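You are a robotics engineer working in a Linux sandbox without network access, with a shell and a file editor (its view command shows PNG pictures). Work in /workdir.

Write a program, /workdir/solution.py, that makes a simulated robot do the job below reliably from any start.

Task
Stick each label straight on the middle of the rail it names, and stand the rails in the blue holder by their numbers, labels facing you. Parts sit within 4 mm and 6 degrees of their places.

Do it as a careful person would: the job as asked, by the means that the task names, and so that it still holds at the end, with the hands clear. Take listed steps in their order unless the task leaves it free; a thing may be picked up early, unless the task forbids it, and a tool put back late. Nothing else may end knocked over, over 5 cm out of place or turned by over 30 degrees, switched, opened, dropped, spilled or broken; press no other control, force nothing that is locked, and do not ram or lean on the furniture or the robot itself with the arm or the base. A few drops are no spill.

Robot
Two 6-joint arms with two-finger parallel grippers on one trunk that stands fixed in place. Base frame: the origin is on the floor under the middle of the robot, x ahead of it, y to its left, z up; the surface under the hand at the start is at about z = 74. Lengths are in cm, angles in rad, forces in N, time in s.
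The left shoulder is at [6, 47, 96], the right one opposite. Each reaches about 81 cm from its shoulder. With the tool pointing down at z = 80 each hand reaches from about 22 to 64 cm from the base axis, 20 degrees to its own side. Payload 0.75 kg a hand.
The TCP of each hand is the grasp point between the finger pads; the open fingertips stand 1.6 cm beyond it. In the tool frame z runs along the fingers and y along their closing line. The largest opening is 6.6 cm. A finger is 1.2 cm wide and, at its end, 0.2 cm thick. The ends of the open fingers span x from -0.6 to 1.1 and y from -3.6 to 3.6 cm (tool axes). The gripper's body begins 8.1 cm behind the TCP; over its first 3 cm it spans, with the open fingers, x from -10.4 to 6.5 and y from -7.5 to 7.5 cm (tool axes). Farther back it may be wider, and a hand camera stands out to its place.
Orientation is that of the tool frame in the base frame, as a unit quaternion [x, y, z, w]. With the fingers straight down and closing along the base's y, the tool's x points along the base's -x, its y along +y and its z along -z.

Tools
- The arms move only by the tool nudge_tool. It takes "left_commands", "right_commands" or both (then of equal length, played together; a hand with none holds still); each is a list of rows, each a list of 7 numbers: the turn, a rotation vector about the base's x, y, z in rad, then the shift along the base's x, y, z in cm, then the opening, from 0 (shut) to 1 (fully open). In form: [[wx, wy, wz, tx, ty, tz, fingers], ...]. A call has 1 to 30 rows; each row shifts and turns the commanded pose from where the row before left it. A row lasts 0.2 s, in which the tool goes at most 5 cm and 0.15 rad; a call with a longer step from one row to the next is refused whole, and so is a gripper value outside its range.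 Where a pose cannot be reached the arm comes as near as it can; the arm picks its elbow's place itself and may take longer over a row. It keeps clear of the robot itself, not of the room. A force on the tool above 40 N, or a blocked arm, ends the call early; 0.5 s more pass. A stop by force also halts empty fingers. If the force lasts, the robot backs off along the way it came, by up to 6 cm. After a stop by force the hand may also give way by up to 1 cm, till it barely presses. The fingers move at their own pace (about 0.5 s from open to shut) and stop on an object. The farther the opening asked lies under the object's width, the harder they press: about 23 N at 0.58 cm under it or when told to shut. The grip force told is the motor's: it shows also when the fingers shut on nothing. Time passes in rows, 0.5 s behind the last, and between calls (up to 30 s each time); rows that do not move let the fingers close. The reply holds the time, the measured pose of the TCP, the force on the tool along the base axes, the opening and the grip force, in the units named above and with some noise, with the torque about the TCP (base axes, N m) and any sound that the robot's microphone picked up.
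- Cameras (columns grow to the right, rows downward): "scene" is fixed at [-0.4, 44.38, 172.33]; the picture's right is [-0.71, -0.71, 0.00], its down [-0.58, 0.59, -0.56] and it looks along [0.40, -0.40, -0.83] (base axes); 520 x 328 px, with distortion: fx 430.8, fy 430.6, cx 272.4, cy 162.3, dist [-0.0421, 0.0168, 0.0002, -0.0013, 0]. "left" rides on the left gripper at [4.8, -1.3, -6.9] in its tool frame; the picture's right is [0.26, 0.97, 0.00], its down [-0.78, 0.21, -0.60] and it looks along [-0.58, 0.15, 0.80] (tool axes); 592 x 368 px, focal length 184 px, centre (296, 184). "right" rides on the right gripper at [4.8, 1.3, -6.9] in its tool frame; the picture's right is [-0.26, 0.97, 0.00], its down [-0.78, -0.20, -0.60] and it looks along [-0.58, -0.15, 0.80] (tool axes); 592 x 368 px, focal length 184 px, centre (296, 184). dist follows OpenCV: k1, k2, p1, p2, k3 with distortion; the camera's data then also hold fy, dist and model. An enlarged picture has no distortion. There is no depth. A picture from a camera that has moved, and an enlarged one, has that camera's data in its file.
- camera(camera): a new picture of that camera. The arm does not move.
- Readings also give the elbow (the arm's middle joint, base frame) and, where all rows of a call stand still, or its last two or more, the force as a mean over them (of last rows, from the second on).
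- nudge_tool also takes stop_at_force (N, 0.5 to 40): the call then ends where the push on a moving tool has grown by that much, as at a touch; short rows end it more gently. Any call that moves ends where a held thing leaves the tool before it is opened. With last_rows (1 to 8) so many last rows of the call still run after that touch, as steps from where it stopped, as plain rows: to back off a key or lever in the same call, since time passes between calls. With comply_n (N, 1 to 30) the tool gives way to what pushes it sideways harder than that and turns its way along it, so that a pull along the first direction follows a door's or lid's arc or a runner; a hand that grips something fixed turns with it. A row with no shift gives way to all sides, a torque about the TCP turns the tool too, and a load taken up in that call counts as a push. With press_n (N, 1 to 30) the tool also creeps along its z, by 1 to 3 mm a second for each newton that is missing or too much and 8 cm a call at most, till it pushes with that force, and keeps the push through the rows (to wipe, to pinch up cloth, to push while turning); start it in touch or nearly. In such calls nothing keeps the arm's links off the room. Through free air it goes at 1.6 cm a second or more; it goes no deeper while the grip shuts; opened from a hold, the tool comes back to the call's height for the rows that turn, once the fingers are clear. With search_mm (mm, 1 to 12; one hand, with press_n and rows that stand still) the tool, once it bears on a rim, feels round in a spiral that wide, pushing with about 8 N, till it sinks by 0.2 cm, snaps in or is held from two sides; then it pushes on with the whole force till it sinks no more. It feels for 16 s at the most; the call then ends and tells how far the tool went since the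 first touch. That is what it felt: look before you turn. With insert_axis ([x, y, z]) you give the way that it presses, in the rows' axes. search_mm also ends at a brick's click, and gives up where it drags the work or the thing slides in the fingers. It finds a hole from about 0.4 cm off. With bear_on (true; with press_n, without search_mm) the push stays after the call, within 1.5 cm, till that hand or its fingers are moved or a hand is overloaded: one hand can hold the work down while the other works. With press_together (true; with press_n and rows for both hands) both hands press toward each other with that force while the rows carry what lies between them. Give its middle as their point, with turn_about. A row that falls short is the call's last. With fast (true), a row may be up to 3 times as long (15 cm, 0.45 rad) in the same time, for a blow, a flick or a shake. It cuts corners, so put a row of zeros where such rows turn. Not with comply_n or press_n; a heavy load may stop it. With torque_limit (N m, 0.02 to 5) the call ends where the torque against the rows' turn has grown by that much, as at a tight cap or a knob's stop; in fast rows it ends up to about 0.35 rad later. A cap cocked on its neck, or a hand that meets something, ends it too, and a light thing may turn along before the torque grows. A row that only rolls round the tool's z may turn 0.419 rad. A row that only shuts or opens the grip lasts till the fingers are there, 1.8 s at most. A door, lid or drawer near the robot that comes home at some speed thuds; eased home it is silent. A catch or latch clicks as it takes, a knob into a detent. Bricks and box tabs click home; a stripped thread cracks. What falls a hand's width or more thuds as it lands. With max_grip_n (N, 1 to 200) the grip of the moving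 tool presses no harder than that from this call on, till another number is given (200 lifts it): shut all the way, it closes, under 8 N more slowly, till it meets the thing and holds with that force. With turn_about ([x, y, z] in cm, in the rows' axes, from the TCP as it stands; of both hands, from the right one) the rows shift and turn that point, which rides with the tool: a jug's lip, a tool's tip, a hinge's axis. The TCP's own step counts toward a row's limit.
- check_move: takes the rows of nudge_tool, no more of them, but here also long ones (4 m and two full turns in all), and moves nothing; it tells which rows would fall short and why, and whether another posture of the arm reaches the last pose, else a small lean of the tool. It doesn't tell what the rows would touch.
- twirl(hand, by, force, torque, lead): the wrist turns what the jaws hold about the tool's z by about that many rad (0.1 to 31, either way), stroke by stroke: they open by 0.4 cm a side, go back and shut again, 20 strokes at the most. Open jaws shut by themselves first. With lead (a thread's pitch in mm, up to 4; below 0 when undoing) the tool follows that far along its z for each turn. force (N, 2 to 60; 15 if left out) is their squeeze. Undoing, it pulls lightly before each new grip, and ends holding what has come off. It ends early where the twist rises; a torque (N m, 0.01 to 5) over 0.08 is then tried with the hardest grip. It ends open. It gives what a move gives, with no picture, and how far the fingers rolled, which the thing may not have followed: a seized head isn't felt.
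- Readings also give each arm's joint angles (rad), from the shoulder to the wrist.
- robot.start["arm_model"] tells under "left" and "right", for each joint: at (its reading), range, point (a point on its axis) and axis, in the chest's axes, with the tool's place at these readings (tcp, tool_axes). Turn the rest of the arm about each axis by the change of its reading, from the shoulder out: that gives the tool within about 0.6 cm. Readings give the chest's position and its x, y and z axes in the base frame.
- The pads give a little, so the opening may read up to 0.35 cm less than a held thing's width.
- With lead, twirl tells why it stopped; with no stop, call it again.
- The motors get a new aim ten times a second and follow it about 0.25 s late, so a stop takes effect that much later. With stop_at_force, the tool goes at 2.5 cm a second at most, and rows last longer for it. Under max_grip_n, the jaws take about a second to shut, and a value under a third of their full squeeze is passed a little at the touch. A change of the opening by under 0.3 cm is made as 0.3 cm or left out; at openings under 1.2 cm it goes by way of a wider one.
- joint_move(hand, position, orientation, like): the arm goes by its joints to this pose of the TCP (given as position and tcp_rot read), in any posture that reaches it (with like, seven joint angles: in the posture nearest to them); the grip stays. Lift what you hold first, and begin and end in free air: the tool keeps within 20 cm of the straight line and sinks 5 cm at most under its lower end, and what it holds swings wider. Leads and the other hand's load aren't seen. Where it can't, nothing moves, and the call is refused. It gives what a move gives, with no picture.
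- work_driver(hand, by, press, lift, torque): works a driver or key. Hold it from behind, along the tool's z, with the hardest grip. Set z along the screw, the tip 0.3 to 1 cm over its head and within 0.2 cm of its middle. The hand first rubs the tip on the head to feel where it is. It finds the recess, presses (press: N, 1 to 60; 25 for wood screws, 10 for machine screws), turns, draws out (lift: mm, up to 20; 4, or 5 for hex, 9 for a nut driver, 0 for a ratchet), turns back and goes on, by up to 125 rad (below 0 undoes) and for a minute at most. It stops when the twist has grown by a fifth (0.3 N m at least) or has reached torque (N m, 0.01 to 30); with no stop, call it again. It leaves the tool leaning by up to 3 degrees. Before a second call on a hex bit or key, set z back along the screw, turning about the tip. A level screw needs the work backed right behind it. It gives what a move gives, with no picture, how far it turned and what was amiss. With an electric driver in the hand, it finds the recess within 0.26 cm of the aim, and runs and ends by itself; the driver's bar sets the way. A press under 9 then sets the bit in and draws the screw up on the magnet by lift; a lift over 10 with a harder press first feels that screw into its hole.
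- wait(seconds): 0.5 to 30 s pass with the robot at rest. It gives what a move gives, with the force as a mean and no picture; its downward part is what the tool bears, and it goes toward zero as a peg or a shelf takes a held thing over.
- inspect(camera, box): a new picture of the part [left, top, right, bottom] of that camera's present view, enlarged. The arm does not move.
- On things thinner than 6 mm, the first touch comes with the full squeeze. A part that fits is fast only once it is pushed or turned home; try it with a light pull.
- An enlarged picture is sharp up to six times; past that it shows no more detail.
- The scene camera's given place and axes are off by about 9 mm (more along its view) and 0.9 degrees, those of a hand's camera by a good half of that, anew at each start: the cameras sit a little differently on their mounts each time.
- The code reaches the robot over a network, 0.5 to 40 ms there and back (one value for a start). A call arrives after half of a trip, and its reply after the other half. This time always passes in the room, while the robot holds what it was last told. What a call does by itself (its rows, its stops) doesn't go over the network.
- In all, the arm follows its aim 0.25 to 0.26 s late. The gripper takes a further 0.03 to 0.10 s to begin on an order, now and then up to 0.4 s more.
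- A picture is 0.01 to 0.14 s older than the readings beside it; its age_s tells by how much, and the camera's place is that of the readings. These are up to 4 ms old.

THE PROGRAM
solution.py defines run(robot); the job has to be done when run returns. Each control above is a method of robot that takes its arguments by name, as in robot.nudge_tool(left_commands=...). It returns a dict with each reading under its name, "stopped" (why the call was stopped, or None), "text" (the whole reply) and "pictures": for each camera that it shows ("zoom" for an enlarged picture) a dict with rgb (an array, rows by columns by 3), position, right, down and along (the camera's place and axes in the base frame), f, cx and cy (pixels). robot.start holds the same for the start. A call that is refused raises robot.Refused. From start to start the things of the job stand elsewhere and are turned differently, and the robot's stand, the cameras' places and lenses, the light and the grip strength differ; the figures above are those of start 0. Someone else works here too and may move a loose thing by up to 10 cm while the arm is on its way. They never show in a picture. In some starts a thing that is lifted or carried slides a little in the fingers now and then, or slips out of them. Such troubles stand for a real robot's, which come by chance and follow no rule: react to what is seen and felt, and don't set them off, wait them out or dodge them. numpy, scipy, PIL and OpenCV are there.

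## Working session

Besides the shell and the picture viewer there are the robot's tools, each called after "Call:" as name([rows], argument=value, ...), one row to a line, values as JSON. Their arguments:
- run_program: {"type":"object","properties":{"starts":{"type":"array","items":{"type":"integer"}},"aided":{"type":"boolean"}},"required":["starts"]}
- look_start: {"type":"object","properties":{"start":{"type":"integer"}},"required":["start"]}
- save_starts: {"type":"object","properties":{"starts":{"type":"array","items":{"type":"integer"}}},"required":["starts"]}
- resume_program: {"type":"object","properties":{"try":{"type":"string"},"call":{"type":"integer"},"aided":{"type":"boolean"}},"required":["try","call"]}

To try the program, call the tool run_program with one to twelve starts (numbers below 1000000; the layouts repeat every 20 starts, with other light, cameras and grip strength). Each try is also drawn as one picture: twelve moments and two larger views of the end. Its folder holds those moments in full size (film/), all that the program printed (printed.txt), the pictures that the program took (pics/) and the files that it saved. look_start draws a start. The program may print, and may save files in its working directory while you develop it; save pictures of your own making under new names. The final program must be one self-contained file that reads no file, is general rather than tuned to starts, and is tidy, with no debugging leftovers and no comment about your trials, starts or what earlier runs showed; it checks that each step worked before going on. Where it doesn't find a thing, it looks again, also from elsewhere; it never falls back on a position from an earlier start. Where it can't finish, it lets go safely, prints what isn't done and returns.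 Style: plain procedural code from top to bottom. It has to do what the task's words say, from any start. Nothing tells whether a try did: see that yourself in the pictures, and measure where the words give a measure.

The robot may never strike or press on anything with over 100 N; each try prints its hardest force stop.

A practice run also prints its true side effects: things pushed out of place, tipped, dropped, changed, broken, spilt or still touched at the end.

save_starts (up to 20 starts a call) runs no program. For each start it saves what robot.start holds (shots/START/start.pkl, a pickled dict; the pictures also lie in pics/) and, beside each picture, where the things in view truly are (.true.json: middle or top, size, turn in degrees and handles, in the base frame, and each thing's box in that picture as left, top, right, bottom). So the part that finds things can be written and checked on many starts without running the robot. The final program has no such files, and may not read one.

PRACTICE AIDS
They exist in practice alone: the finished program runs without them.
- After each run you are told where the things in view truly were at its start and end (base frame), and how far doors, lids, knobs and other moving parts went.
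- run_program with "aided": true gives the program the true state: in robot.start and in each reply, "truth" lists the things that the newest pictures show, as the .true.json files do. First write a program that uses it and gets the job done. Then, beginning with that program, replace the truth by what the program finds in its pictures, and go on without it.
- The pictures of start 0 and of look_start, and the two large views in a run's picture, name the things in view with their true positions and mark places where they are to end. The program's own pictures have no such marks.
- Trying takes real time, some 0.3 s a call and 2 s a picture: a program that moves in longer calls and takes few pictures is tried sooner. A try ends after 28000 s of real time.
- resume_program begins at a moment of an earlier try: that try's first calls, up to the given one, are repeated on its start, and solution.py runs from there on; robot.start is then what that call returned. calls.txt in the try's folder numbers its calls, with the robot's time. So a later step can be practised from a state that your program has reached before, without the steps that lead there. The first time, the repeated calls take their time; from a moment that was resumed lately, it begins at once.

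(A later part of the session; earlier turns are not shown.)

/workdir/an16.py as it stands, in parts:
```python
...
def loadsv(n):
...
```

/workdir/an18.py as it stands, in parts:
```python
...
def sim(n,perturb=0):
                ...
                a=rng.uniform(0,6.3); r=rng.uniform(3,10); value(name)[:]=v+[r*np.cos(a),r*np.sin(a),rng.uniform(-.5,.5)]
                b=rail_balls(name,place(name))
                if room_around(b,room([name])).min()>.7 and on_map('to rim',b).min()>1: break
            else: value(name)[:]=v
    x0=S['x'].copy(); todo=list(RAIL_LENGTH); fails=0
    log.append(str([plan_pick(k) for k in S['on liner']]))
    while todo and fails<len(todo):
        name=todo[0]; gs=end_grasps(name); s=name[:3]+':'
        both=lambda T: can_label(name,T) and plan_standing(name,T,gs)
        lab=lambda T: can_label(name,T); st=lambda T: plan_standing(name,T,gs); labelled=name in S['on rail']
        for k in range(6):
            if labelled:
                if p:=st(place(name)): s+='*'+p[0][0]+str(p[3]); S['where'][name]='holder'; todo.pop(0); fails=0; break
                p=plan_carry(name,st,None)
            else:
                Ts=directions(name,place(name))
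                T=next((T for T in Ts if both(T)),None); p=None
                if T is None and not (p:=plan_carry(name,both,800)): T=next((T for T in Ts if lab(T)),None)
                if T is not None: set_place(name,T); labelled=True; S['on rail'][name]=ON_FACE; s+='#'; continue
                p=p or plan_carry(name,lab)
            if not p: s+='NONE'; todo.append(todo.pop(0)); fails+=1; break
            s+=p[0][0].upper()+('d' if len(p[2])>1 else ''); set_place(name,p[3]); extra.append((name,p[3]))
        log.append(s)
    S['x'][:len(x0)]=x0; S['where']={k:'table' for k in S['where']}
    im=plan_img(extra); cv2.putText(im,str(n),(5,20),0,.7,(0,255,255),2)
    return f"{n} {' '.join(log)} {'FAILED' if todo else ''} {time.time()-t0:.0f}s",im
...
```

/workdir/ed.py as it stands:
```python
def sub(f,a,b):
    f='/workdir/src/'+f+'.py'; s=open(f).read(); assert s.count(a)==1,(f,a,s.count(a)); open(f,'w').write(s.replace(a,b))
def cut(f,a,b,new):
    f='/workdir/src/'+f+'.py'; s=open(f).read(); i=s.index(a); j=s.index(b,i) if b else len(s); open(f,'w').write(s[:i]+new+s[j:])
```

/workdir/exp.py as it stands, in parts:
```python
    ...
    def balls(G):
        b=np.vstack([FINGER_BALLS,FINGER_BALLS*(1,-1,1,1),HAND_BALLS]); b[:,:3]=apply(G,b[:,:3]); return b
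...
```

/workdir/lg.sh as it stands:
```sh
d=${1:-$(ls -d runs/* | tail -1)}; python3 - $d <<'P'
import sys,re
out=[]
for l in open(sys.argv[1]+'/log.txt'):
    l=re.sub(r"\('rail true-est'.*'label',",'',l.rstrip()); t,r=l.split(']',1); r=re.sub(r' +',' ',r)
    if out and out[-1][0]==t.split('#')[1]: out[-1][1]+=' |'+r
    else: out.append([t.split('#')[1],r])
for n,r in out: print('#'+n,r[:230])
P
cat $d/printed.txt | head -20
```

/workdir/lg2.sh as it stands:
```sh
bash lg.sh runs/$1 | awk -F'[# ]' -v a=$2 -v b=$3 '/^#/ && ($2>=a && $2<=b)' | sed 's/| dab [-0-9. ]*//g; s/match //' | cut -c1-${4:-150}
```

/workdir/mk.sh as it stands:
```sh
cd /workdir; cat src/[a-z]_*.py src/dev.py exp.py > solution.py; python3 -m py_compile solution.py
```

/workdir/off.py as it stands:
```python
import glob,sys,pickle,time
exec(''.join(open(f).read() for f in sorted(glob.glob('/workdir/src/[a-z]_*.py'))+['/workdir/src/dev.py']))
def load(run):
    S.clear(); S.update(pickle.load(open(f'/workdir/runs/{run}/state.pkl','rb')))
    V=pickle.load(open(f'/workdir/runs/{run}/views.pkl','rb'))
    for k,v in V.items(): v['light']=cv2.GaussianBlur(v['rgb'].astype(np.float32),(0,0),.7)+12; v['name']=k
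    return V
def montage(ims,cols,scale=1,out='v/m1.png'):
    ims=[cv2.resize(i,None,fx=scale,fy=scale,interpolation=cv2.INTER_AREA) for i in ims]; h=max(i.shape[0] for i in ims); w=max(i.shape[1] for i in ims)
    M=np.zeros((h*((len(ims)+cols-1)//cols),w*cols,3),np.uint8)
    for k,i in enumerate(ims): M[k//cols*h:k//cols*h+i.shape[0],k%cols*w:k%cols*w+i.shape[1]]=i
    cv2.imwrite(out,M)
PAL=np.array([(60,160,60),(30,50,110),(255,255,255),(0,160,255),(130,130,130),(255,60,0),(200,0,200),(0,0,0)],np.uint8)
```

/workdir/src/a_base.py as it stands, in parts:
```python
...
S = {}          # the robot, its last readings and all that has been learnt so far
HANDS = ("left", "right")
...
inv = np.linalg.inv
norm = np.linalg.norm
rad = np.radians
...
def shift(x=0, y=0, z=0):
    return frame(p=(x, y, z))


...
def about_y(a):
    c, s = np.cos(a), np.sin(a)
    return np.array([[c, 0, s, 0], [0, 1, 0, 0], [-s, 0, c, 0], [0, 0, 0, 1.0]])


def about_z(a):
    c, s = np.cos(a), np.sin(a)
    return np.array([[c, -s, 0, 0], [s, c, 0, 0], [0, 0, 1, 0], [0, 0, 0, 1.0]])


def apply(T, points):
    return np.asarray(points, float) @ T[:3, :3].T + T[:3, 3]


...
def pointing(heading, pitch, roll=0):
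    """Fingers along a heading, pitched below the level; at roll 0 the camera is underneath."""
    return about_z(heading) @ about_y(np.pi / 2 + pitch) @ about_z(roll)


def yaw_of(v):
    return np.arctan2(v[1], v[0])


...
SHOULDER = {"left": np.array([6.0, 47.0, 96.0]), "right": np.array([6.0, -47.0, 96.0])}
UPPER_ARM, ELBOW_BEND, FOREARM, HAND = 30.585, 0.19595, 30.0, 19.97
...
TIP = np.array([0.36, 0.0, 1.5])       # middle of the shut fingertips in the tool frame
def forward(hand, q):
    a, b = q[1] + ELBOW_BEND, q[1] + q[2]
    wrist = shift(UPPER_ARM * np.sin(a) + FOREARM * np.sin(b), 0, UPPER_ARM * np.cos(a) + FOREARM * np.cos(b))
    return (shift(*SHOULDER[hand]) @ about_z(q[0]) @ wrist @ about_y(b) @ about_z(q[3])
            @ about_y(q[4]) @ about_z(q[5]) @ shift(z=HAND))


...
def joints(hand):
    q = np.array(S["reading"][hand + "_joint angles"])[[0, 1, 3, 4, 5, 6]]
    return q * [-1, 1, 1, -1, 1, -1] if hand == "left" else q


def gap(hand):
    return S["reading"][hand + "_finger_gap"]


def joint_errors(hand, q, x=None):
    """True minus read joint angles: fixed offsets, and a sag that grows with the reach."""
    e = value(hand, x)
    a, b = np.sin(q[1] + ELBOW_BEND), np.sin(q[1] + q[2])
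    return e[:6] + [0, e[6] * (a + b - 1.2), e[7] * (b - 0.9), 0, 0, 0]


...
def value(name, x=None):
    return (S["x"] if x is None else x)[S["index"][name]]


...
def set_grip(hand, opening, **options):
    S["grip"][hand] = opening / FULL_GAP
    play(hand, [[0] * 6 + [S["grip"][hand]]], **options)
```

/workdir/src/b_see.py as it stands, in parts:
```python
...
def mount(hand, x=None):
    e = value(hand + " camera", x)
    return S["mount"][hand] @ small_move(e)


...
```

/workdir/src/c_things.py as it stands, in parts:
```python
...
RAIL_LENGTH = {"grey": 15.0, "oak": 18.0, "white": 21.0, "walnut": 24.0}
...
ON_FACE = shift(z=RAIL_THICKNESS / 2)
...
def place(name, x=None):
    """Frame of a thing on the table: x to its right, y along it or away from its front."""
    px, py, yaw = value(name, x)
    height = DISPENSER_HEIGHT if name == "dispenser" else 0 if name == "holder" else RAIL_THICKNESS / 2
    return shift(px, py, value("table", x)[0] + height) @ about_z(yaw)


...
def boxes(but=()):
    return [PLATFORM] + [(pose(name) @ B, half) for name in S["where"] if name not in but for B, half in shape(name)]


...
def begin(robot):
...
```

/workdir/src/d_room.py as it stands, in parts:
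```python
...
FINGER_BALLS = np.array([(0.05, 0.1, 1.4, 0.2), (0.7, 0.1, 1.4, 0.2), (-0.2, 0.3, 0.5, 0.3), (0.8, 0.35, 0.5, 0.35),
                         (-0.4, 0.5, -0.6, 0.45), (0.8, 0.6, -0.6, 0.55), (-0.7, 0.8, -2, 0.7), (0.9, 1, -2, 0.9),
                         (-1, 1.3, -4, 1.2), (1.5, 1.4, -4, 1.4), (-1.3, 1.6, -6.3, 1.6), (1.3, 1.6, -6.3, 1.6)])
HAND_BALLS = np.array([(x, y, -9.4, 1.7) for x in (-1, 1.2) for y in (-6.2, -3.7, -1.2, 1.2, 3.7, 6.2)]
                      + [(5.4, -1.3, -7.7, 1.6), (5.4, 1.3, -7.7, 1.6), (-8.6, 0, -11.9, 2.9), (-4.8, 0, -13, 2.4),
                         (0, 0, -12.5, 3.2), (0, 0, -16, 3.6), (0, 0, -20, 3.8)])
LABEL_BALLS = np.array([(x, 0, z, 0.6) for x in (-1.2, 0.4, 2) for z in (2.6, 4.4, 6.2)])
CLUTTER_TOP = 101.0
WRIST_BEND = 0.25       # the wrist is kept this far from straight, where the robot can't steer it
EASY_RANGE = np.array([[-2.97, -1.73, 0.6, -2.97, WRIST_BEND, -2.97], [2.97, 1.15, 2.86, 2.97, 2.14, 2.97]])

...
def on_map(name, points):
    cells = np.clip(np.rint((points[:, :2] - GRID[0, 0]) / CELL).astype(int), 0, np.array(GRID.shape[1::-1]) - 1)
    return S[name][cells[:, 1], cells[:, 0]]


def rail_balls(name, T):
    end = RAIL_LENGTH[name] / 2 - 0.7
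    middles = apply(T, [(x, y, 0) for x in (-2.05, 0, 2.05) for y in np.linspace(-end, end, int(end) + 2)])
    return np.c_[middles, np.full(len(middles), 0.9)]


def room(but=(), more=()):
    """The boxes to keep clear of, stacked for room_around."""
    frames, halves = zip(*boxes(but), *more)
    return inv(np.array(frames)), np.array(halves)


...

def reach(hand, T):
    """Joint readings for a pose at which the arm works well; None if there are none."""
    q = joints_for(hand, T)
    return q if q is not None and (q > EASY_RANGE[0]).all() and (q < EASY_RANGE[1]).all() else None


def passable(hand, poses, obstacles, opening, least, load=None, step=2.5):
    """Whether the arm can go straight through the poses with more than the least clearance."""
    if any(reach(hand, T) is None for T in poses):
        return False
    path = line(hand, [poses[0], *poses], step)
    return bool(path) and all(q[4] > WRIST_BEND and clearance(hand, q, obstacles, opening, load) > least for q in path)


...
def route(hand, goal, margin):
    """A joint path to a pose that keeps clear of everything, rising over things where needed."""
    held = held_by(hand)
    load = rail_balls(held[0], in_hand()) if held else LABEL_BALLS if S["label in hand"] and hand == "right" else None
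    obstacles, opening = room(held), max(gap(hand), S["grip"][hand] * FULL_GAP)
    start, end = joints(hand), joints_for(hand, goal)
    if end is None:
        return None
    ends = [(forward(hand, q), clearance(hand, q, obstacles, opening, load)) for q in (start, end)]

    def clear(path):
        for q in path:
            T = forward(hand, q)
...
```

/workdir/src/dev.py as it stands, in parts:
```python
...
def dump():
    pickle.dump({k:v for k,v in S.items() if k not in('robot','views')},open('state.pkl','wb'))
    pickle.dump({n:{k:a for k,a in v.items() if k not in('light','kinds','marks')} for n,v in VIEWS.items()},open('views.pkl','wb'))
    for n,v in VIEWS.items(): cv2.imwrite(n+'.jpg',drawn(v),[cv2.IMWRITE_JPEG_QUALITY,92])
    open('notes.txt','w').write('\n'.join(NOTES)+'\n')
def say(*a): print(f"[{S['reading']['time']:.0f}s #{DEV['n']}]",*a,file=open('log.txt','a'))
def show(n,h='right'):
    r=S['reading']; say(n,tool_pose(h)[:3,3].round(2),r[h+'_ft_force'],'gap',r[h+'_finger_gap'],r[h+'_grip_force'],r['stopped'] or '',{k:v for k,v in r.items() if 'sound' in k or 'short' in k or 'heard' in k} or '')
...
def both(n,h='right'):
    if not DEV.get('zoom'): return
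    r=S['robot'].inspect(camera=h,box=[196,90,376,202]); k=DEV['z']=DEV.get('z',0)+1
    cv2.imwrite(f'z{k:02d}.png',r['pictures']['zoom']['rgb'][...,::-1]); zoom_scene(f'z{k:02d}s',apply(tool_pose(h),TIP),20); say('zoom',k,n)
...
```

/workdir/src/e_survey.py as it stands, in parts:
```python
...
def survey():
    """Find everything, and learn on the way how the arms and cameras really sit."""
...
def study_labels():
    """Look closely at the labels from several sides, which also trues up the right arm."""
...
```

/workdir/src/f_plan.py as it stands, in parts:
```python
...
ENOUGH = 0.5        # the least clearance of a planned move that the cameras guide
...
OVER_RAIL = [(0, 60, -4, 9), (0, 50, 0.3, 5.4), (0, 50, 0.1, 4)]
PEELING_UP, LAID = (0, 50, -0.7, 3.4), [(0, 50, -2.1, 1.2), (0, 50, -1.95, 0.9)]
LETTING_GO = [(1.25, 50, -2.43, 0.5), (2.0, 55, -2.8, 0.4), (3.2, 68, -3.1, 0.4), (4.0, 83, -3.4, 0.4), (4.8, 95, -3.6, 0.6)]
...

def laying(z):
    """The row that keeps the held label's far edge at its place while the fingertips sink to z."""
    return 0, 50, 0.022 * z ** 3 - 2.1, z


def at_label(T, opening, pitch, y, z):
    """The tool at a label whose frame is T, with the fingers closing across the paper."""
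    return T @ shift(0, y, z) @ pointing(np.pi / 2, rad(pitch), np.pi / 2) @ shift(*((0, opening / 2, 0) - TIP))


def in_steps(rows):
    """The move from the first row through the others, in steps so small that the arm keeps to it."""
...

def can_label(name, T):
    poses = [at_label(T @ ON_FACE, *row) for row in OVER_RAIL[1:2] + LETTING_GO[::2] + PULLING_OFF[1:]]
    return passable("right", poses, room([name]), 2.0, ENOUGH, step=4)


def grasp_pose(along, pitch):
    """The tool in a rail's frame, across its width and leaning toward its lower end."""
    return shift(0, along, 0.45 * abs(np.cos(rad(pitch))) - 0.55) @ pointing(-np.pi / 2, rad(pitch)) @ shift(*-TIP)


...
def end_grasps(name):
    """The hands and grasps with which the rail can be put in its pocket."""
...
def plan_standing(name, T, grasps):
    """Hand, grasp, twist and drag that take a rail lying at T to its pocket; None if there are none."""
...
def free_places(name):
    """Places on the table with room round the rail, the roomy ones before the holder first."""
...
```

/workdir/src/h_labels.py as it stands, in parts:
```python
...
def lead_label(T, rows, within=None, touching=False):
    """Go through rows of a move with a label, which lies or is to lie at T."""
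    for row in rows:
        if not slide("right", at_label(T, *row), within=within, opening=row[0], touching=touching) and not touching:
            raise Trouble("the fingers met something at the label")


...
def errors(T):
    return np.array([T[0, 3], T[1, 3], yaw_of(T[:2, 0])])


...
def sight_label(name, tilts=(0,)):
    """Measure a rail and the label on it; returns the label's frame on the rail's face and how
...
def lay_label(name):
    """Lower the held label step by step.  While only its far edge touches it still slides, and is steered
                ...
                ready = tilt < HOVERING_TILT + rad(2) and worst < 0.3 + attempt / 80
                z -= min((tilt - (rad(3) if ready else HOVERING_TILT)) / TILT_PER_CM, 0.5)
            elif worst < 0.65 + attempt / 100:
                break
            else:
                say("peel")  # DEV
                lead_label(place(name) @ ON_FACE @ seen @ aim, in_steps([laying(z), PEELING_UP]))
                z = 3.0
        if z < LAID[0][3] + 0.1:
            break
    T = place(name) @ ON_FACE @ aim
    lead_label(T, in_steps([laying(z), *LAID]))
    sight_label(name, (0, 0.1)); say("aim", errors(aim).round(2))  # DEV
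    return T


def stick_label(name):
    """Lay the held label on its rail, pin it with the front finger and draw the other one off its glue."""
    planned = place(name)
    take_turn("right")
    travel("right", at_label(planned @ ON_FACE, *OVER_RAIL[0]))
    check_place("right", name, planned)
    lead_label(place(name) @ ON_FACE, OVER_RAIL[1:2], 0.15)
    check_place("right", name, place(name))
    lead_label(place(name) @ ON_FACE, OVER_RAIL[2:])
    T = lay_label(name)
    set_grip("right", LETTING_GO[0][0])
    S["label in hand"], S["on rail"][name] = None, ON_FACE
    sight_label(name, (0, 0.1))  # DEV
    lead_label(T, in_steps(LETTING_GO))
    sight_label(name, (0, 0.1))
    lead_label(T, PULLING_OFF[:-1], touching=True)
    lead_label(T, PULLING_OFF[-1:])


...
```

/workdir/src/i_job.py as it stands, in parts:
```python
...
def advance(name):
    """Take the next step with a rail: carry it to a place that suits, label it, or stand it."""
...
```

View /workdir/v/m1.png

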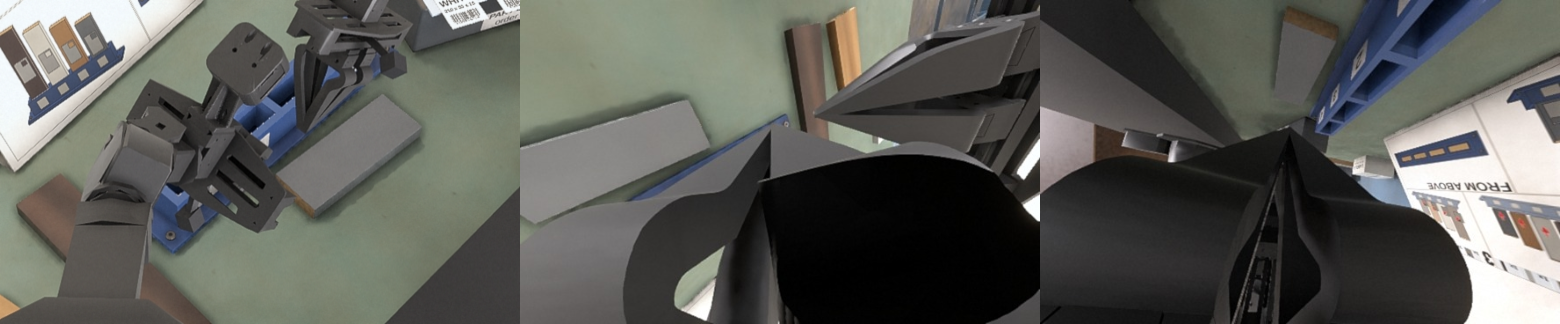

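```bash
cd /workdir && nproc && cat an16.py | head -30; OMP_NUM_THREADS=1 python3 an18.py 0 20 | cut -d' ' -f1,6- | paste -d'|' - - 
```

```text
2
from off import *
def loadsv(n):
    S.clear(); S.update(pickle.load(open(f'v/sv{n}.pkl','rb')))
    green=cv2.morphologyEx(np.uint8(S['green']>0),cv2.MORPH_OPEN,np.ones((5,5)))
    _, parts, sizes, _ = cv2.connectedComponentsWithStats(green)
    top = np.zeros_like(green)
    cv2.fillConvexPoly(top, cv2.convexHull(cv2.findNonZero(np.uint8(parts == 1 + sizes[1:, 4].argmax()))), 1)
    clutter = top * (1 - green) * (S['other']>0)
    clutter = cv2.morphologyEx(np.uint8(clutter), cv2.MORPH_OPEN, np.ones((9, 9)))
    S["to rim"], S["to clutter"] = (cv2.distanceTransform(m, cv2.DIST_L2, 5) * CELL for m in (top, 1 - clutter))
    S['number']={'walnut':1,'white':2,'oak':3,'grey':4}; S['on liner']={n:label_slot(k) for n,k in {'white':0,'grey':1,'walnut':2,'oak':3}.items()}; S['label in hand']=None
def plan_img(extra=(),z=4):
    im=np.zeros((GRID.shape[0],GRID.shape[1],3),np.uint8); im[S['to rim']>0]=(60,120,60); im[S['to clutter']==0]=(200,0,200)
    im=cv2.resize(im,None,fx=2,fy=2,interpolation=cv2.INTER_NEAREST)
    px=lambda P:np.int32((np.atleast_2d(P)[:,:2]-GRID[0,0])*4)
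    col=dict(grey=(130,130,130),oak=(0,160,255),white=(255,255,255),walnut=(30,50,110),holder=(255,60,0),dispenser=(200,255,255))
    cv2.line(im,tuple(px([18,-60])[0]),tuple(px([18,60])[0]),(0,0,0),1)
    for h in HANDS: cv2.circle(im,tuple(px(SHOULDER[h])[0]),8,(0,0,255),-1)
    for n in S['where']:
        for B,half in shape(n): cv2.fillConvexPoly(im,cv2.convexHull(px(apply(pose(n)@B,corners(half)))),col[n])
    for n,T in extra:
        cv2.polylines(im,[cv2.convexHull(px(apply(T,corners(shape(n)[0][1]))))],True,col[n],1); cv2.circle(im,tuple(px(apply(T,(0,RAIL_LENGTH[n]/2-2,0)))[0]),3,col[n],-1)
    return np.ascontiguousarray(im[100:,:300].transpose(1,0,2)[::-1,::-1])
if __name__=='__main__':
    ims=[]
    for n in range(20,40):
        loadsv(n); im=plan_img(); cv2.putText(im,str(n-20),(5,20),0,.7,(0,255,255),2); ims.append(im)
        out=[]
        for k in range(4):
            s=''
0 gre:R#*r0 oak:L#*r0 whi:L#*r0 wal:L#*r0.5  7s|1 gre:R#*r0 oak:R#*r0 whi:L#*r0.5 wal:R#*r0  12s
2 gre:R#*r0 oak:R#*r0 whi:LR#*r0 wal:R#*r0  12s|3 gre:R#*r0.5 oak:R#*r1 whi:L#*r0 wal:R#*r0  10s
4 gre:Rd#*r0 oak:L#*r0 whi:L#*r0 wal:Ld#*r0.5  7s|5 gre:R#*r0 oak:Ld#*r0 whi:L#*r0 wal:Ld#*r0.5  7s
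6 gre:R#*r0 oak:L#*r0 whi:L#*r0 wal:R#*r0.5  7s|7 gre:R#*r0 oak:LR#*r0 whi:L#*r0 wal:R#*r0  14s
8 gre:#*r0 oak:L#*r0 whi:L#*r0.5 wal:L#*r0.5  5s|9 gre:R#*r0 oak:R#*r0 whi:L#*r0.5 wal:R#*r0  10s
10 gre:R#*r0 oak:Ld#*r0 whi:L#*r0.5 wal:L#*r0.5  9s|11 gre:R#*r0 oak:R#*r0 whi:LR#*r0.5 wal:R#*r0  12s
12 gre:R#*r0 oak:L#*r0 whi:L#*r0.5 wal:L#*r0.5  7s|13 gre:R#*r0 oak:L#*r0 whi:L#*r0 wal:R#*r0.5  9s
14 gre:R#*r0 oak:L#*r0 whi:L#*r0 wal:L#*r0  8s|15 gre:R#*r0.5 oak:L#*r0 whi:L#*r0 wal:L#*r0  9s
16 gre:R#*r1 oak:L#*r0 whi:L#*r0 wal:L#*r0  7s|17 gre:#*r0 oak:R#*r0 whi:L#*r0 wal:R#*r0  7s
18 gre:#*r0 oak:R#*r0 whi:LR#*r0.5 wal:R#*r0  10s|19 gre:R#*r0 oak:R#*r0 whi:L#*r0 wal:R#*r0  9s
```

```bash
cd /workdir && grep -n "room(" src/*.py | grep -v "room(\[name\])" | cut -c1-150; grep -h dab runs/044_start7[03]/log.txt | awk '{printf "%s:%.0f ",$4,$6-$5}'; echo; cat > /tmp/e.py <<'E'
from ed import *
cut('d_room','def room(but','def reach(','''def arm_balls(hand, q, opening):
    """Balls that fill an arm's fingers, its hand, its forearm, and its upper arm with the mount."""
    q = q + joint_errors(hand, q)
    T, shoulder = forward(hand, q), SHOULDER[hand]
    finger = FINGER_BALLS + (0, opening / 2, 0, 0)
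    elbow = apply(shift(*shoulder) @ about_z(q[0]) @ about_y(q[1] + ELBOW_BEND), (0, 0, UPPER_ARM))
    return (moved_balls(np.vstack([finger, finger * (1, -1, 1, 1)]), T), moved_balls(HAND_BALLS, T),
            np.c_[np.linspace(elbow, apply(T, (0, 0, -HAND)), 6), np.full(6, 3.6)],
            np.vstack([np.c_[np.linspace(shoulder, elbow, 7)[:6], [4.5, 4, 3.5, 3, 3, 3]], (*shoulder[:2], 87, 7)]))


def other_arm(hand):
    """Balls that fill the other arm as it stands."""
    other = HANDS[hand == "left"]
    return np.vstack(arm_balls(other, joints(other), gap(other)))


def room(but=(), arm=None):
    """What to keep clear of, for room_around: the boxes, stacked, and the balls of an arm."""
    frames, halves = zip(*boxes(but))
    return inv(np.array(frames)), np.array(halves), arm


def between_balls(balls, others):
    """Each ball's distance from the nearest of the others."""
    return (norm(balls[:, None, :3] - others[:, :3], axis=2) - others[:, 3]).min(1) - balls[:, 3]


def room_around(balls, obstacles):
    """Each ball's distance from the boxes, the unknown things and the berth round the other arm."""
    frames, halves, arm = obstacles
    points = balls[:, :3]
    out = np.abs(points @ frames[:, :3, :3].transpose(0, 2, 1) + frames[:, None, :3, 3]) - halves[:, None]
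    to_boxes = (norm(np.maximum(out, 0), axis=2) + np.minimum(out.max(2), 0)).min(0)
    space = np.minimum(to_boxes, np.maximum(on_map("to clutter", points), points[:, 2] - CLUTTER_TOP)) - balls[:, 3]
    return space if arm is None else np.minimum(space, between_balls(balls, arm) - BERTH)


def clearance(hand, q, obstacles, opening, load=None):
    """How near the arm, and the balls that it carries, come to anything.  The fingers' ends may be at the table."""
    fingers, body, forearm, upper_arm = arm_balls(hand, q, opening)
    carried = [] if load is None else [moved_balls(load, forward(hand, q + joint_errors(hand, q)))]
    tool = np.vstack([fingers, body, *carried])
    lowest = min((body[:, 2] - body[:, 3]).min(), (tool[:, 2] - tool[:, 3]).min() + 1)
    return min(room_around(np.vstack([tool, forearm]), obstacles).min(), between_balls(tool, upper_arm).min(),
               lowest - value("table")[0])


''')
sub('d_room','''def rail_balls(name, T):
    end = RAIL_LENGTH[name] / 2 - 0.7
    middles = apply(T, [(x, y, 0) for x in (-2.05, 0, 2.05) for y in np.linspace(-end, end, int(end) + 2)])
    return np.c_[middles, np.full(len(middles), 0.9)]
''','''def moved_balls(balls, T):
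    return np.c_[apply(T, balls[:, :3]), balls[:, 3]]


def rail_balls(name, T):
    end = RAIL_LENGTH[name] / 2 - 0.7
    return moved_balls(np.array(list(product((-2.05, 0, 2.05), np.linspace(-end, end, int(end) + 2), [0], [0.9]))), T)
''')
sub('d_room','CLUTTER_TOP = 101.0\n','CLUTTER_TOP = 101.0\nBERTH = 2.0             # kept between the two arms\n')
sub('d_room','room(held), max(gap','room(held, other_arm(hand)), max(gap')
cut('f_plan','PEELING_UP, LAID','\n\ndef laying','''LAID, PEELING_UP = (0, 50, -2.1, 1.2), (0, 50, -0.7, 3.4)
PULLING_OFF = [(1.25, 50, -2.6, 0.8), (1.25, 50, -4.6, 0.7), (1.25, 50, -5.5, 2.5)]

# Poses, in a label's frame, in which the left hand can pin its upper end.
PINS = [shift(y=1.9) @ pointing(rad(heading - 90), rad(pitch), rad(roll)) @ shift(*-TIP)
        for heading, pitch, roll in product((0, -30, 30, -60, 60), (58, 50), (-90, 90))]
''')
cut('f_plan','def can_label','def grasp_pose','''def plan_labelling(name, T):
    """The pose that pins the label where the right hand lays it on a rail at T; None if either hand can't."""
    face = T @ ON_FACE
    poses = [at_label(face, *row) for row in (OVER_RAIL[1], LAID, PULLING_OFF[-1], (2, 90, -1, 0))]
    if not passable("right", poses, room([name]), 2.0, ENOUGH, step=4):
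        return None
    obstacles = room([name], np.vstack(arm_balls("right", reach("right", poses[1]), PULLING_OFF[0][0])))
    return next((G for G in PINS if passable("left", [face @ G @ shift(z=-6), face @ G], obstacles, 0, ENOUGH, step=7)),
                None)


''')
E
PYTHONPATH=. python3 /tmp/e.py; sed -i 's/can_label(name,T)/(plan_labelling(name,T) is not None)/g' an18.py; sed -i "s/s+='#'; continue/s+='#'+str([k for k,G in enumerate(PINS) if G is plan_labelling(name,T)][0]); continue/" an18.py; OMP_NUM_THREADS=1 python3 an18.py 0 20 | cut -d' ' -f1,6- | paste -d'|' - - 
```

```text
src/d_room.py:41:def room(but=(), more=()):
src/d_room.py:94:    obstacles, opening = room(held), max(gap(hand), S["grip"][hand] * FULL_GAP)
src/e_survey.py:67:    radial, obstacles = yaw_of(point - SHOULDER[hand]), room()
src/e_survey.py:191:        if passable("right", [T], room(), FULL_GAP, 2):
src/f_plan.py:47:    T, obstacles, short = place("dispenser") @ S["on liner"][name], room(), {}
-0.35:7 -0.35:11 -0.35:6 -0.35:9 -0.35:13 -0.35:8 -0.15:6 -0.35:10 -0.35:9 -0.35:5 -0.35:10 -0.35:7 -0.35:8 -0.35:6 -0.35:11 -0.35:13 -0.35:6 -0.35:6 -0.15:9 -0.35:4 -0.35:7 -0.35:10 -0.35:9 -0.35:10 -0.35:6 -0.35:11 -0.15:6 -0.35:13 -0.35:6 -0.15:11 -0.35:9 -0.35:6 
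0 gre:#0R*r0 oak:L#4R*r0 whi:NONE wal:L#0*l0.5 whi:NONE FAILED 31s|1 gre:R#2R*r0 oak:R#10R*r0 whi:NONE wal:L#0R*r0 whi:L#0R*r0  47s
2 gre:R#10R*r0 oak:R#10R*r0 whi:L#1R*r0 wal:R#10R*r0  59s|3 gre:#4R*r0.5 oak:R#6R*r0.5 whi:L#0R*r0.5 wal:R#0R*r0.5  35s
4 gre:Rd#1R*r0 oak:L#1R*r0 whi:NONE wal:Ld#0*l0.5 whi:NONE FAILED 43s|5 gre:R#0R*r0 oak:Ld#0R*r0 whi:NONE wal:Ld#0*l0.5 whi:NONE FAILED 36s
6 gre:R#1R*r0 oak:L#1R*r0 whi:NONE wal:L#0*l1 whi:NONE FAILED 36s|7 gre:R#10R*r0 oak:L#2R*r0 whi:L#2R*r0 wal:R#10R*r0  67s
8 gre:#0R*r0 oak:L#0R*r0 whi:L#0R*r0.5 wal:L#0*l1  39s|9 gre:R#2R*r0 oak:R#6R*r1 whi:NONE wal:R#2R*r0 whi:L#0R*r0  49s
10 gre:R#0R*r0 oak:Ld#0R*r0 whi:L#0R*r0.5 wal:R#0R*r0.5  37s|11 gre:R#6R*r0 oak:L#2R*r0 whi:L#4R*r0.5 wal:R#0R*r0  42s
12 gre:#0R*r0 oak:L#0R*r0 whi:L#0R*r0.5 wal:L#0*l1  48s|13 gre:R#10R*r0 oak:L#0R*r0 whi:L#0R*r0 wal:R#10R*r0.5  76s
14 gre:#0R*r0 oak:L#0R*r0 whi:L#0R*r0 wal:L#0*l1  39s|15 gre:#4R*r0.5 oak:L#0R*r0 whi:L#0R*r0 wal:L#0*l1  55s
16 gre:R#0R*r0.5 oak:L#0R*r0 whi:L#0*l1 wal:L#0*l1  35s|17 gre:R#10R*r0 oak:R#10R*r0 whi:L#0R*r0 wal:R#10R*r0  64s
18 gre:R#6R*r0 oak:R#14R*r0 whi:NONE wal:R#10R*r0 whi:L#2R*r0  69s|19 gre:#0R*r0 oak:R#2R*r0 whi:L#2R*r0 wal:R#10R*r0  51s
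```

```bash
cd /workdir && cat > an30.py <<'E'
from an16 import *
import off
def balls(G,o=0):
    f=FINGER_BALLS+(0,o/2,0,0); return moved_balls(np.vstack([f,f*(1,-1,1,1),HAND_BALLS]),G)
R=balls(at_label(np.eye(4),*LAID),1.25)
def pin(h,p,r): return shift(y=1.9)@pointing(rad(h-90),rad(p),rad(r))@shift(*-TIP)
for h in (-135,-120,-105,-90,-60,60,90,105,120,135):
    print(h,*[f"r{r}: "+' '.join(f"{between_balls(balls(pin(h,p,r))[24:],R).min():.1f}" for p in (35,42,50,58)) for r in (-90,0,90,180)],sep=' | ')
for n in (20,21,27):
  loadsv(n)
  for name in ('grey','white'):
    gs=end_grasps(name); out=[]
    for T in free_places(name)[:500]:
        face=T@ON_FACE; poses=[at_label(face,*row) for row in (OVER_RAIL[1],LAID,PULLING_OFF[-1],(2,90,-1,0))]
        if passable('right',poses,room([name]),2.0,ENOUGH,step=4) and (p:=plan_standing(name,T,gs)): out.append(f"({T[0,3]:.0f},{T[1,3]:.0f},{np.degrees(yaw_of(T[:2,1])):.0f}{p[0][0]})")
    print(n,name,value('holder').round(1),len(out),*out[::max(1,len(out)//14)])
E
OMP_NUM_THREADS=1 python3 an30.py
```

```text
-135 | r-90: -4.0 -3.3 -4.2 -3.7 | r0: -3.5 -2.9 -2.5 -2.9 | r90: -3.1 -2.8 -2.1 -2.1 | r180: -3.3 -3.2 -2.9 -2.6
-120 | r-90: -1.3 -1.8 -2.9 -3.9 | r0: -0.2 -1.1 -2.0 -1.7 | r90: -0.3 -1.4 -2.3 -1.8 | r180: -0.3 -0.7 -1.8 -2.0
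-105 | r-90: -1.8 -2.5 -2.2 -2.3 | r0: 1.5 0.4 -0.7 -1.5 | r90: 1.1 0.1 -0.9 -1.6 | r180: 1.9 0.8 -0.4 -1.3
-90 | r-90: -0.2 -1.3 -1.9 -1.7 | r0: 3.1 2.3 1.2 0.1 | r90: 2.7 1.9 0.8 -0.1 | r180: 3.3 2.7 1.5 0.4
-60 | r-90: 5.6 4.3 3.0 2.0 | r0: 5.4 4.1 3.0 2.0 | r90: 5.9 4.7 3.4 2.5 | r180: 5.6 4.8 3.7 2.9
60 | r-90: 5.8 4.8 3.5 2.5 | r0: 5.6 4.3 3.0 2.0 | r90: 5.8 4.5 3.2 2.0 | r180: 5.4 4.7 3.8 2.9
90 | r-90: 1.9 1.2 0.9 0.3 | r0: 1.2 0.3 -0.4 -0.4 | r90: 1.6 0.4 -0.7 -1.4 | r180: 1.6 0.6 -0.3 -0.5
105 | r-90: 0.4 0.0 -0.4 -1.2 | r0: -1.0 -1.9 -1.7 -2.0 | r90: -1.2 -1.7 -2.0 -1.7 | r180: -0.6 -1.7 -1.9 -2.0
120 | r-90: -0.1 -0.9 -2.0 -2.1 | r0: -1.5 -1.7 -1.6 -1.9 | r90: -2.1 -2.0 -2.3 -3.4 | r180: -1.7 -1.7 -1.4 -2.0
135 | r-90: -1.8 -1.7 -1.9 -1.9 | r0: -1.9 -2.1 -2.3 -2.2 | r90: -3.8 -3.1 -4.3 -4.1 | r180: -1.9 -2.1 -2.3 -1.9
20 grey [41.5 -8.2 -1.6] 12 (28,-9,-75r) (26,-9,-75r) (28,-12,-90r) (28,-12,-75r) (26,-12,-75r) (30,-12,-90r) (30,-15,-105r) (30,-18,-105r) (32,-15,-90r) (30,-18,-120r) (32,-15,-105r) (30,-21,-120r)
20 white [41.5 -8.2 -1.6] 15 (26,-3,90l) (26,0,90l) (48,-42,-105r) (48,-45,-105r) (50,-33,-90r) (50,-45,-105r) (46,-48,-120r) (48,-39,-105r) (50,-36,-90r) (48,-48,-135r) (48,-48,-105r) (50,-48,-105r) (46,-51,-135r) (48,-51,-135r) (48,-51,-120r)
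21 grey [ 42.  -23.2  -1.6] 37 (28,-24,-90r) (28,-21,-90r) (30,-24,-105r) (30,-21,-90r) (30,-21,-105r) (32,-24,-90r) (32,-27,-90r) (30,-21,-120r) (30,-18,-120r) (32,-24,-75r) (32,-21,-75r) (32,-27,-75r) (32,-18,-105r) (30,-21,-135r) (30,-18,-75r) (30,-18,-105r) (28,-18,-90r) (30,-30,-135r) (26,-18,-75r)
21 white [ 42.  -23.2  -1.6] 0
27 grey [ 51.7 -23.2  -1.6] 171 (36,-24,-90r) (36,-21,-90r) (34,-24,-90r) (34,-21,-90r) (36,-27,-165r) (34,-27,-90r) (32,-24,-105r) (36,-18,180r) (34,-18,-150r) (36,-30,-90r) (32,-18,-90r) (34,-30,-165r) (36,-15,180r) (42,-30,-90r) (38,-33,-90r)
27 white [ 51.7 -23.2  -1.6] 62 (36,-39,-135r) (38,-39,-120r) (34,-45,-120r) (40,-42,-105r) (36,-45,-135r) (34,-48,-120r) (36,-36,180r) (38,-45,-120r) (28,-42,-90r) (34,-42,-135r) (36,-45,-150r) (34,-45,-135r) (34,-42,-105r) (32,-42,-90r) (30,-48,-105r) (34,-54,-135r)
```

View /workdir/v/m1.png

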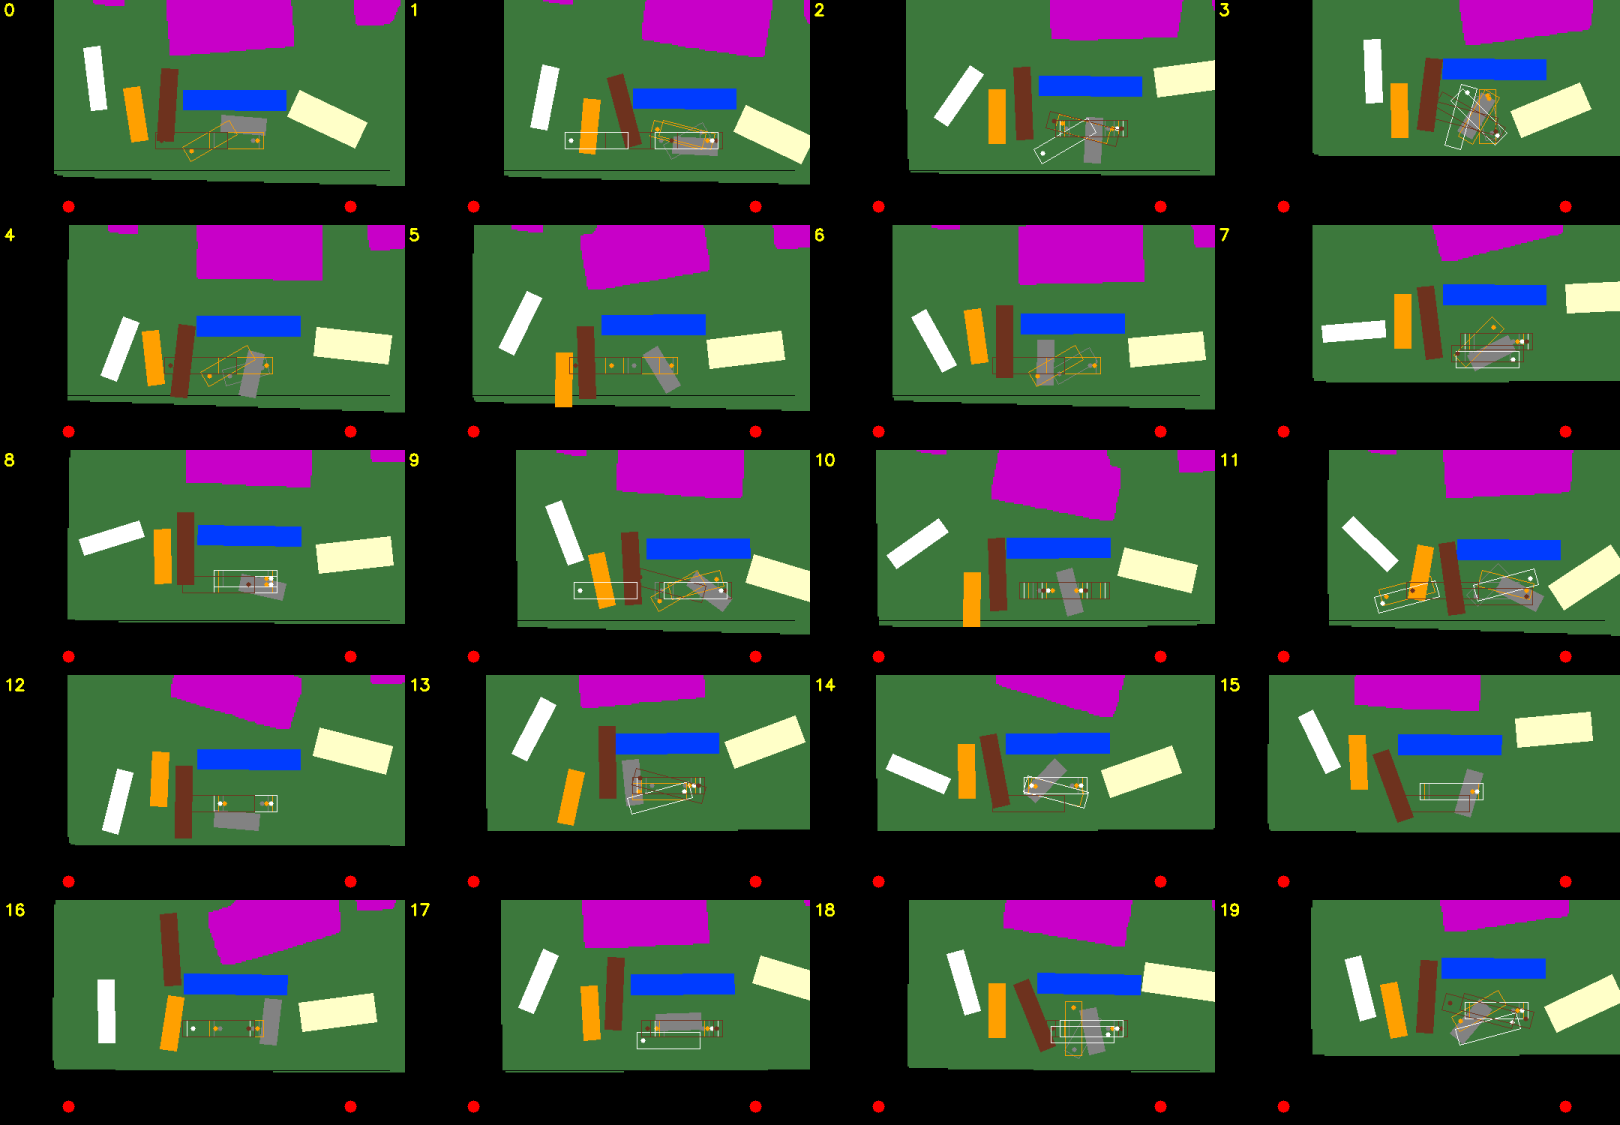

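```bash
cd /workdir && mkdir -p src_two && cp src/* src_two/ 2>/dev/null; cp src_old4/*.py src/ && sed -i 's/(plan_labelling(name,T) is not None)/can_label(name,T)/g' an18.py && sed -i "s/s+='#'+str(\[k for k,G in enumerate(PINS) if G is plan_labelling(name,T)\]\[0\]); continue/s+='#'; continue/" an18.py && cat > /tmp/e.py <<'E'
from ed import *
cut('f_plan','PEELING_UP, LAID','\n\ndef laying','''PEELING_UP = (0, 50, -0.7, 3.4)
CURLING = [(0, 56, -1.95, 1.6), (0, 70, -1.75, 1.6), (0, 85, -1.35, 1.7)]
SPREADING = [(1.25, 85, -1.75, 1.65), (2.0, 95, -1.4, 1.7), (3.6, 105, -1.3, 1.75), (3.6, 114, -1.2, 1.85)]
PINNING = [(3.6, 114, -1.3, 1.5), (3.6, 114, -1.3, 1.25), (3.6, 114, -1.3, 1.1)]
PULLING_OFF = [(6.4, 114, -3.85, 2.3), (6.4, 114, -3.85, 5)]
''')
sub('f_plan','OVER_RAIL[1:2] + LETTING_GO[::2] + PULLING_OFF[1:]','OVER_RAIL[1:2] + CURLING[::2] + PULLING_OFF')
cut('h_labels','        if z < LAID[0][3] + 0.1:','def stick_label','''        if z < 1.3:
            break
    say("aim", errors(aim).round(2))  # DEV
    return aim, laying(z)


''')
cut('h_labels','    T = lay_label(name)','\n\ndef dab','''    aim, last = lay_label(name)
    both("laid")  # DEV
    for row in CURLING:
        lead_label(place(name) @ ON_FACE @ aim, in_steps([last, row]))
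        sight_label(name, (0, 0.1)); both("curl")
        last = row
    lead_label(place(name) @ ON_FACE @ aim, [(0, 85, -1.13, 1.7)])
    set_grip("right", SPREADING[0][0])
    sight_label(name, (0, 0.1)); both("open")
    S["label in hand"], S["on rail"][name] = None, ON_FACE
    for last, row in zip(SPREADING, SPREADING[1:]):
        lead_label(place(name) @ ON_FACE @ aim, in_steps([last, row]))
        sight_label(name, (0, 0.1)); both("spread")
    T = place(name) @ ON_FACE @ aim
    for row in PINNING:
        lead_label(T, [row], touching=True); show("pin")
    sight_label(name, (0, 0.1)); both("pinned")
    lead_label(T, PULLING_OFF[:-1], touching=True); show("off")
    sight_label(name, (0, 0.1)); both("off")
    lead_label(T, PULLING_OFF[-1:])
''')
E
PYTHONPATH=. python3 /tmp/e.py; cat > exp.py <<'E'
def run(robot):
    DEV['zoom']=True
    try:
        begin(robot); survey(); study_labels()
        while 'grey' not in S['on rail']: advance('grey')
    finally: dump()
E
bash mk.sh;  OMP_NUM_THREADS=1 python3 an18.py 0 20 | cut -d' ' -f1,6- | paste -d'|' - - 
```

```text
0 gre:#*r0.5 oak:L#*r0 whi:L#*r0 wal:L#*r0.5  7s|1 gre:#R*r0 oak:R#R*r0 whi:LR#R*r0 wal:R#*r0.5  38s
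2 gre:R#*r0 oak:R#R*r0 whi:L#R*r0 wal:R#*r0.5  78s|3 gre:R#*r0.5 oak:R#*r1 whi:L#*r0.5 wal:R#*r0.5  11s
4 gre:Rd#*r0 oak:L#*r0 whi:L#*r0 wal:Ld#*r0.5  11s|5 gre:R#*r0 oak:Ld#*r0 whi:L#*r0 wal:Ld#*r0.5  10s
6 gre:R#*r0 oak:L#*r0 whi:L#*r0.5 wal:R#*r0.5  9s|7 gre:R#*r0 oak:LR#*r0 whi:LR#*r0 wal:R#*r0.5  65s
8 gre:R#*r0 oak:L#*r0 whi:L#*r0.5 wal:L#*r0.5  11s|9 gre:R#R*r0 oak:R#R*r1 whi:LR#R*r0 wal:R#*r0.5  59s
10 gre:R#*r0 oak:Ld#*r0.5 whi:L#*r0.5 wal:L#*r0.5  10s|11 gre:R#R*r0 oak:R#R*r0 whi:LR#R*r0.5 wal:R#*r0.5  34s
12 gre:R#*r0 oak:L#*r0 whi:L#*r0.5 wal:L#*r0.5  8s|13 gre:R#*r0 oak:L#*r0 whi:L#*r0 wal:R#*r0.5  20s
14 gre:R#*r0 oak:L#*r0 whi:L#*r0 wal:R#*r0.5  9s|15 gre:R#*r0 oak:L#*r0 whi:L#*r0 wal:L#*r0.5  12s
16 gre:R#*r0 oak:L#*r0 whi:L#*r0 wal:L#*r0  8s|17 gre:R#*r0 oak:L#*r0 whi:L#*r0.5 wal:R#*r0.5  18s
18 gre:#*r0 oak:R#R*r0 whi:LR#R*r0.5 wal:R#*r0.5  63s|19 gre:R#*r0 oak:R#*r0 whi:L#*r0.5 wal:R#*r0.5  18s
```

Call:
run_program(starts=[77], aided=true)

```text
start 77: the program ran to its end; ended at 239 s after 229 calls; force stops 0; side effects: none; picture: runs/047_start77/film.png
truly, at the start (base frame, cm): walnut rail middle [44.0, -0.3, 74.9], turned -93.0 degrees; walnut rail label middle [43.4, -61.5, 81.6], turned -107.0 degrees; white rail middle [48.2, 25.1, 74.9], turned 67.0 degrees; white rail label middle [46.9, -50.1, 81.6], turned -107.0 degrees; oak rail middle [37.7, 7.9, 74.9], turned -87.0 degrees; oak rail label middle [41.6, -67.3, 81.6], turned -107.0 degrees; grey rail middle [34.4, -21.6, 74.9], turned 1.0 degrees; grey rail label middle [45.1, -55.8, 81.6], turned -107.0 degrees; labelling leaflet middle [68.9, -11.1, 87.3], turned -88.0 degrees
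truly, at the end (base frame, cm): walnut rail middle [44.0, -0.3, 74.9], turned -93.0 degrees; walnut rail label middle [43.4, -61.5, 81.6], turned -107.0 degrees; white rail middle [48.2, 25.1, 74.9], turned 67.0 degrees; white rail label middle [46.9, -50.1, 81.6], turned -107.0 degrees; oak rail middle [37.7, 7.9, 74.9], turned -87.0 degrees; oak rail label middle [41.6, -67.3, 81.6], turned -107.0 degrees; grey rail middle [31.8, -23.7, 74.9], turned -69.0 degrees; grey rail label middle [31.9, -23.7, 75.8], turned 110.0 degrees; labelling leaflet middle [68.9, -11.1, 87.3], turned -88.0 degrees; part label dispenser middle [48.2, -59.9, 77.7], turned -107.0 degrees
```

```bash
cd /workdir && bash lg2.sh 047_start77 26 60 190; cat > zm.py <<'E'
import cv2,numpy as np,sys,glob
fs=sorted(glob.glob(f'runs/{sys.argv[1]}/z??{sys.argv[2] if len(sys.argv)>2 else ""}.png')); ims=[cv2.resize(cv2.imread(f),(385,240),interpolation=cv2.INTER_AREA) for f in fs]; cols=4
ims+=[ims[0]*0]*(-len(ims)%cols)
cv2.imwrite('v/m1.png',np.vstack([np.hstack(ims[k:k+cols]) for k in range(0,len(ims),cols)]))
E
python3 zm.py 047_start77
```

```text
#26  check grey [0.03 0.08 0. ] | short {65: 0} | pick grey 65
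#27  check dispenser [ 0.01 -0.06 -0. ]
#28  check dispenser [-0.01 -0.02 -0. ]
#29  depth 0.41 [-0.69 0.01] | grey [1.47 1.43] [-13.4 0. ] 0.33
#30  check grey [ 0.06 -0.16 -0.01]
#31  check grey [-0. -0.02 0. ]
#32  grey [0.08 0.38] [-0.4 30.7] 0.52 | tip [ 0.03 -0.96 3.33] [0.07, 1.02, 2.7])
#33  grey [0.04 0.32] [ 0.6 25.8] 0.56 | tip [ 0.02 -1.18 3.05] [0.04, 0.92, 2.6])
#34  grey [0.02 0.4 ] [ 0.9 21.4] 0.77 | tip [-0.04 -1.24 2.79] [0.07, 1.02, 2.5])
#35  grey [-0.02 0.03] [-1.3 8.4] 0.95 | tip [-0.19 -1.93 2.25] [-0.09, 0.44, 2.2])
#36  grey [-0.05 -0.1 ] [-0.5 4.8] 0.96 | tip [-0.14 -2.03 2.01] [-0.02, 0.32, 2.1]) | aim [-0.06 0.01 0. ] | zoom 1 laid
#37  grey [-0.05 -0.11] [-0.6 4.9] 0.96 | tip [-0.15 -2.02 1.59] [-0.01, 0.32, 1.9]) | zoom 2 curl
#38  grey [-0.05 -0.12] [-0.8 0. ] 0.96 | tip [-0.15 -1.74 1.53] [-0.14, 0.57, 1.9]) | zoom 3 curl
#39  grey [-0.07 -0.16] [-0.8 0.2] 0.91 | tip [-0.14 -1.3 1.87] [-0.06, 0.76, 2.0]) | zoom 4 curl
#40  grey [-0.05 -0.16] [-0.9 0. ] 0.92 | tip [-0.11 -1.89 1.67] [-0.15, 0.48, 2.0]) | zoom 5 open
#41  grey [-0.06 -0.17] [-1.4 2.4] 0.91 | tip [-0.12 -1.78 1.89] [-0.08, 0.67, 2.0]) | zoom 6 spread
#42  grey [-0.08 -0.16] [-0.5 2.7] 0.91 | tip [-0.18 -1.41 1.95] [-0.03, 0.76, 2.1]) | zoom 7 spread
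#43  grey [-0.07 -0.16] [-0.8 0.9] 0.92 | tip [-0.1 -1.4 2.05] [-0.08, 0.89, 2.1]) | zoom 8 spread | pin [ 30.29 -23.71 78.12] [-0.6, -1.5, 4.6] gap 3.66 0.0 | pin [ 30.39 -23.55 78.11] [-5.
#44  grey [-0.06 -0.29] [-0.7 0.7] 0.92 | tip [-0.1 -1.36 1.61] [-0.08, 0.89, 1.9]) | zoom 9 pinned | off [ 31.68 -22.94 78.65] [-4.5, -4.0, 12.5] gap 6.36 0.0
#45  grey [-0.08 -0.18] [-1. 2.3] 0.89 | tip [-0.06 -3.69 2.78] [-0.07, -0.19, 0.9]) | zoom 10 off
#46  grey [-0.06 -0.18] [-0.5 0. ] 0.91 | tip [-0.09 -3.64 5.13] [-0.13, -0.06, 0.9]) 
#47  grey [-0.04 -0.16] [-1. 0.] 0.88 | tip [ 0.18 -3.12 3.95] [-0.04, -0.09, 0.9]) | LABEL grey [-0.09 -0.16 -0.02] | TRUE label on rail [0.04 0.09 0.9 ] 179.0 0 [75.8, 75.9] rail [31.8, -2
```

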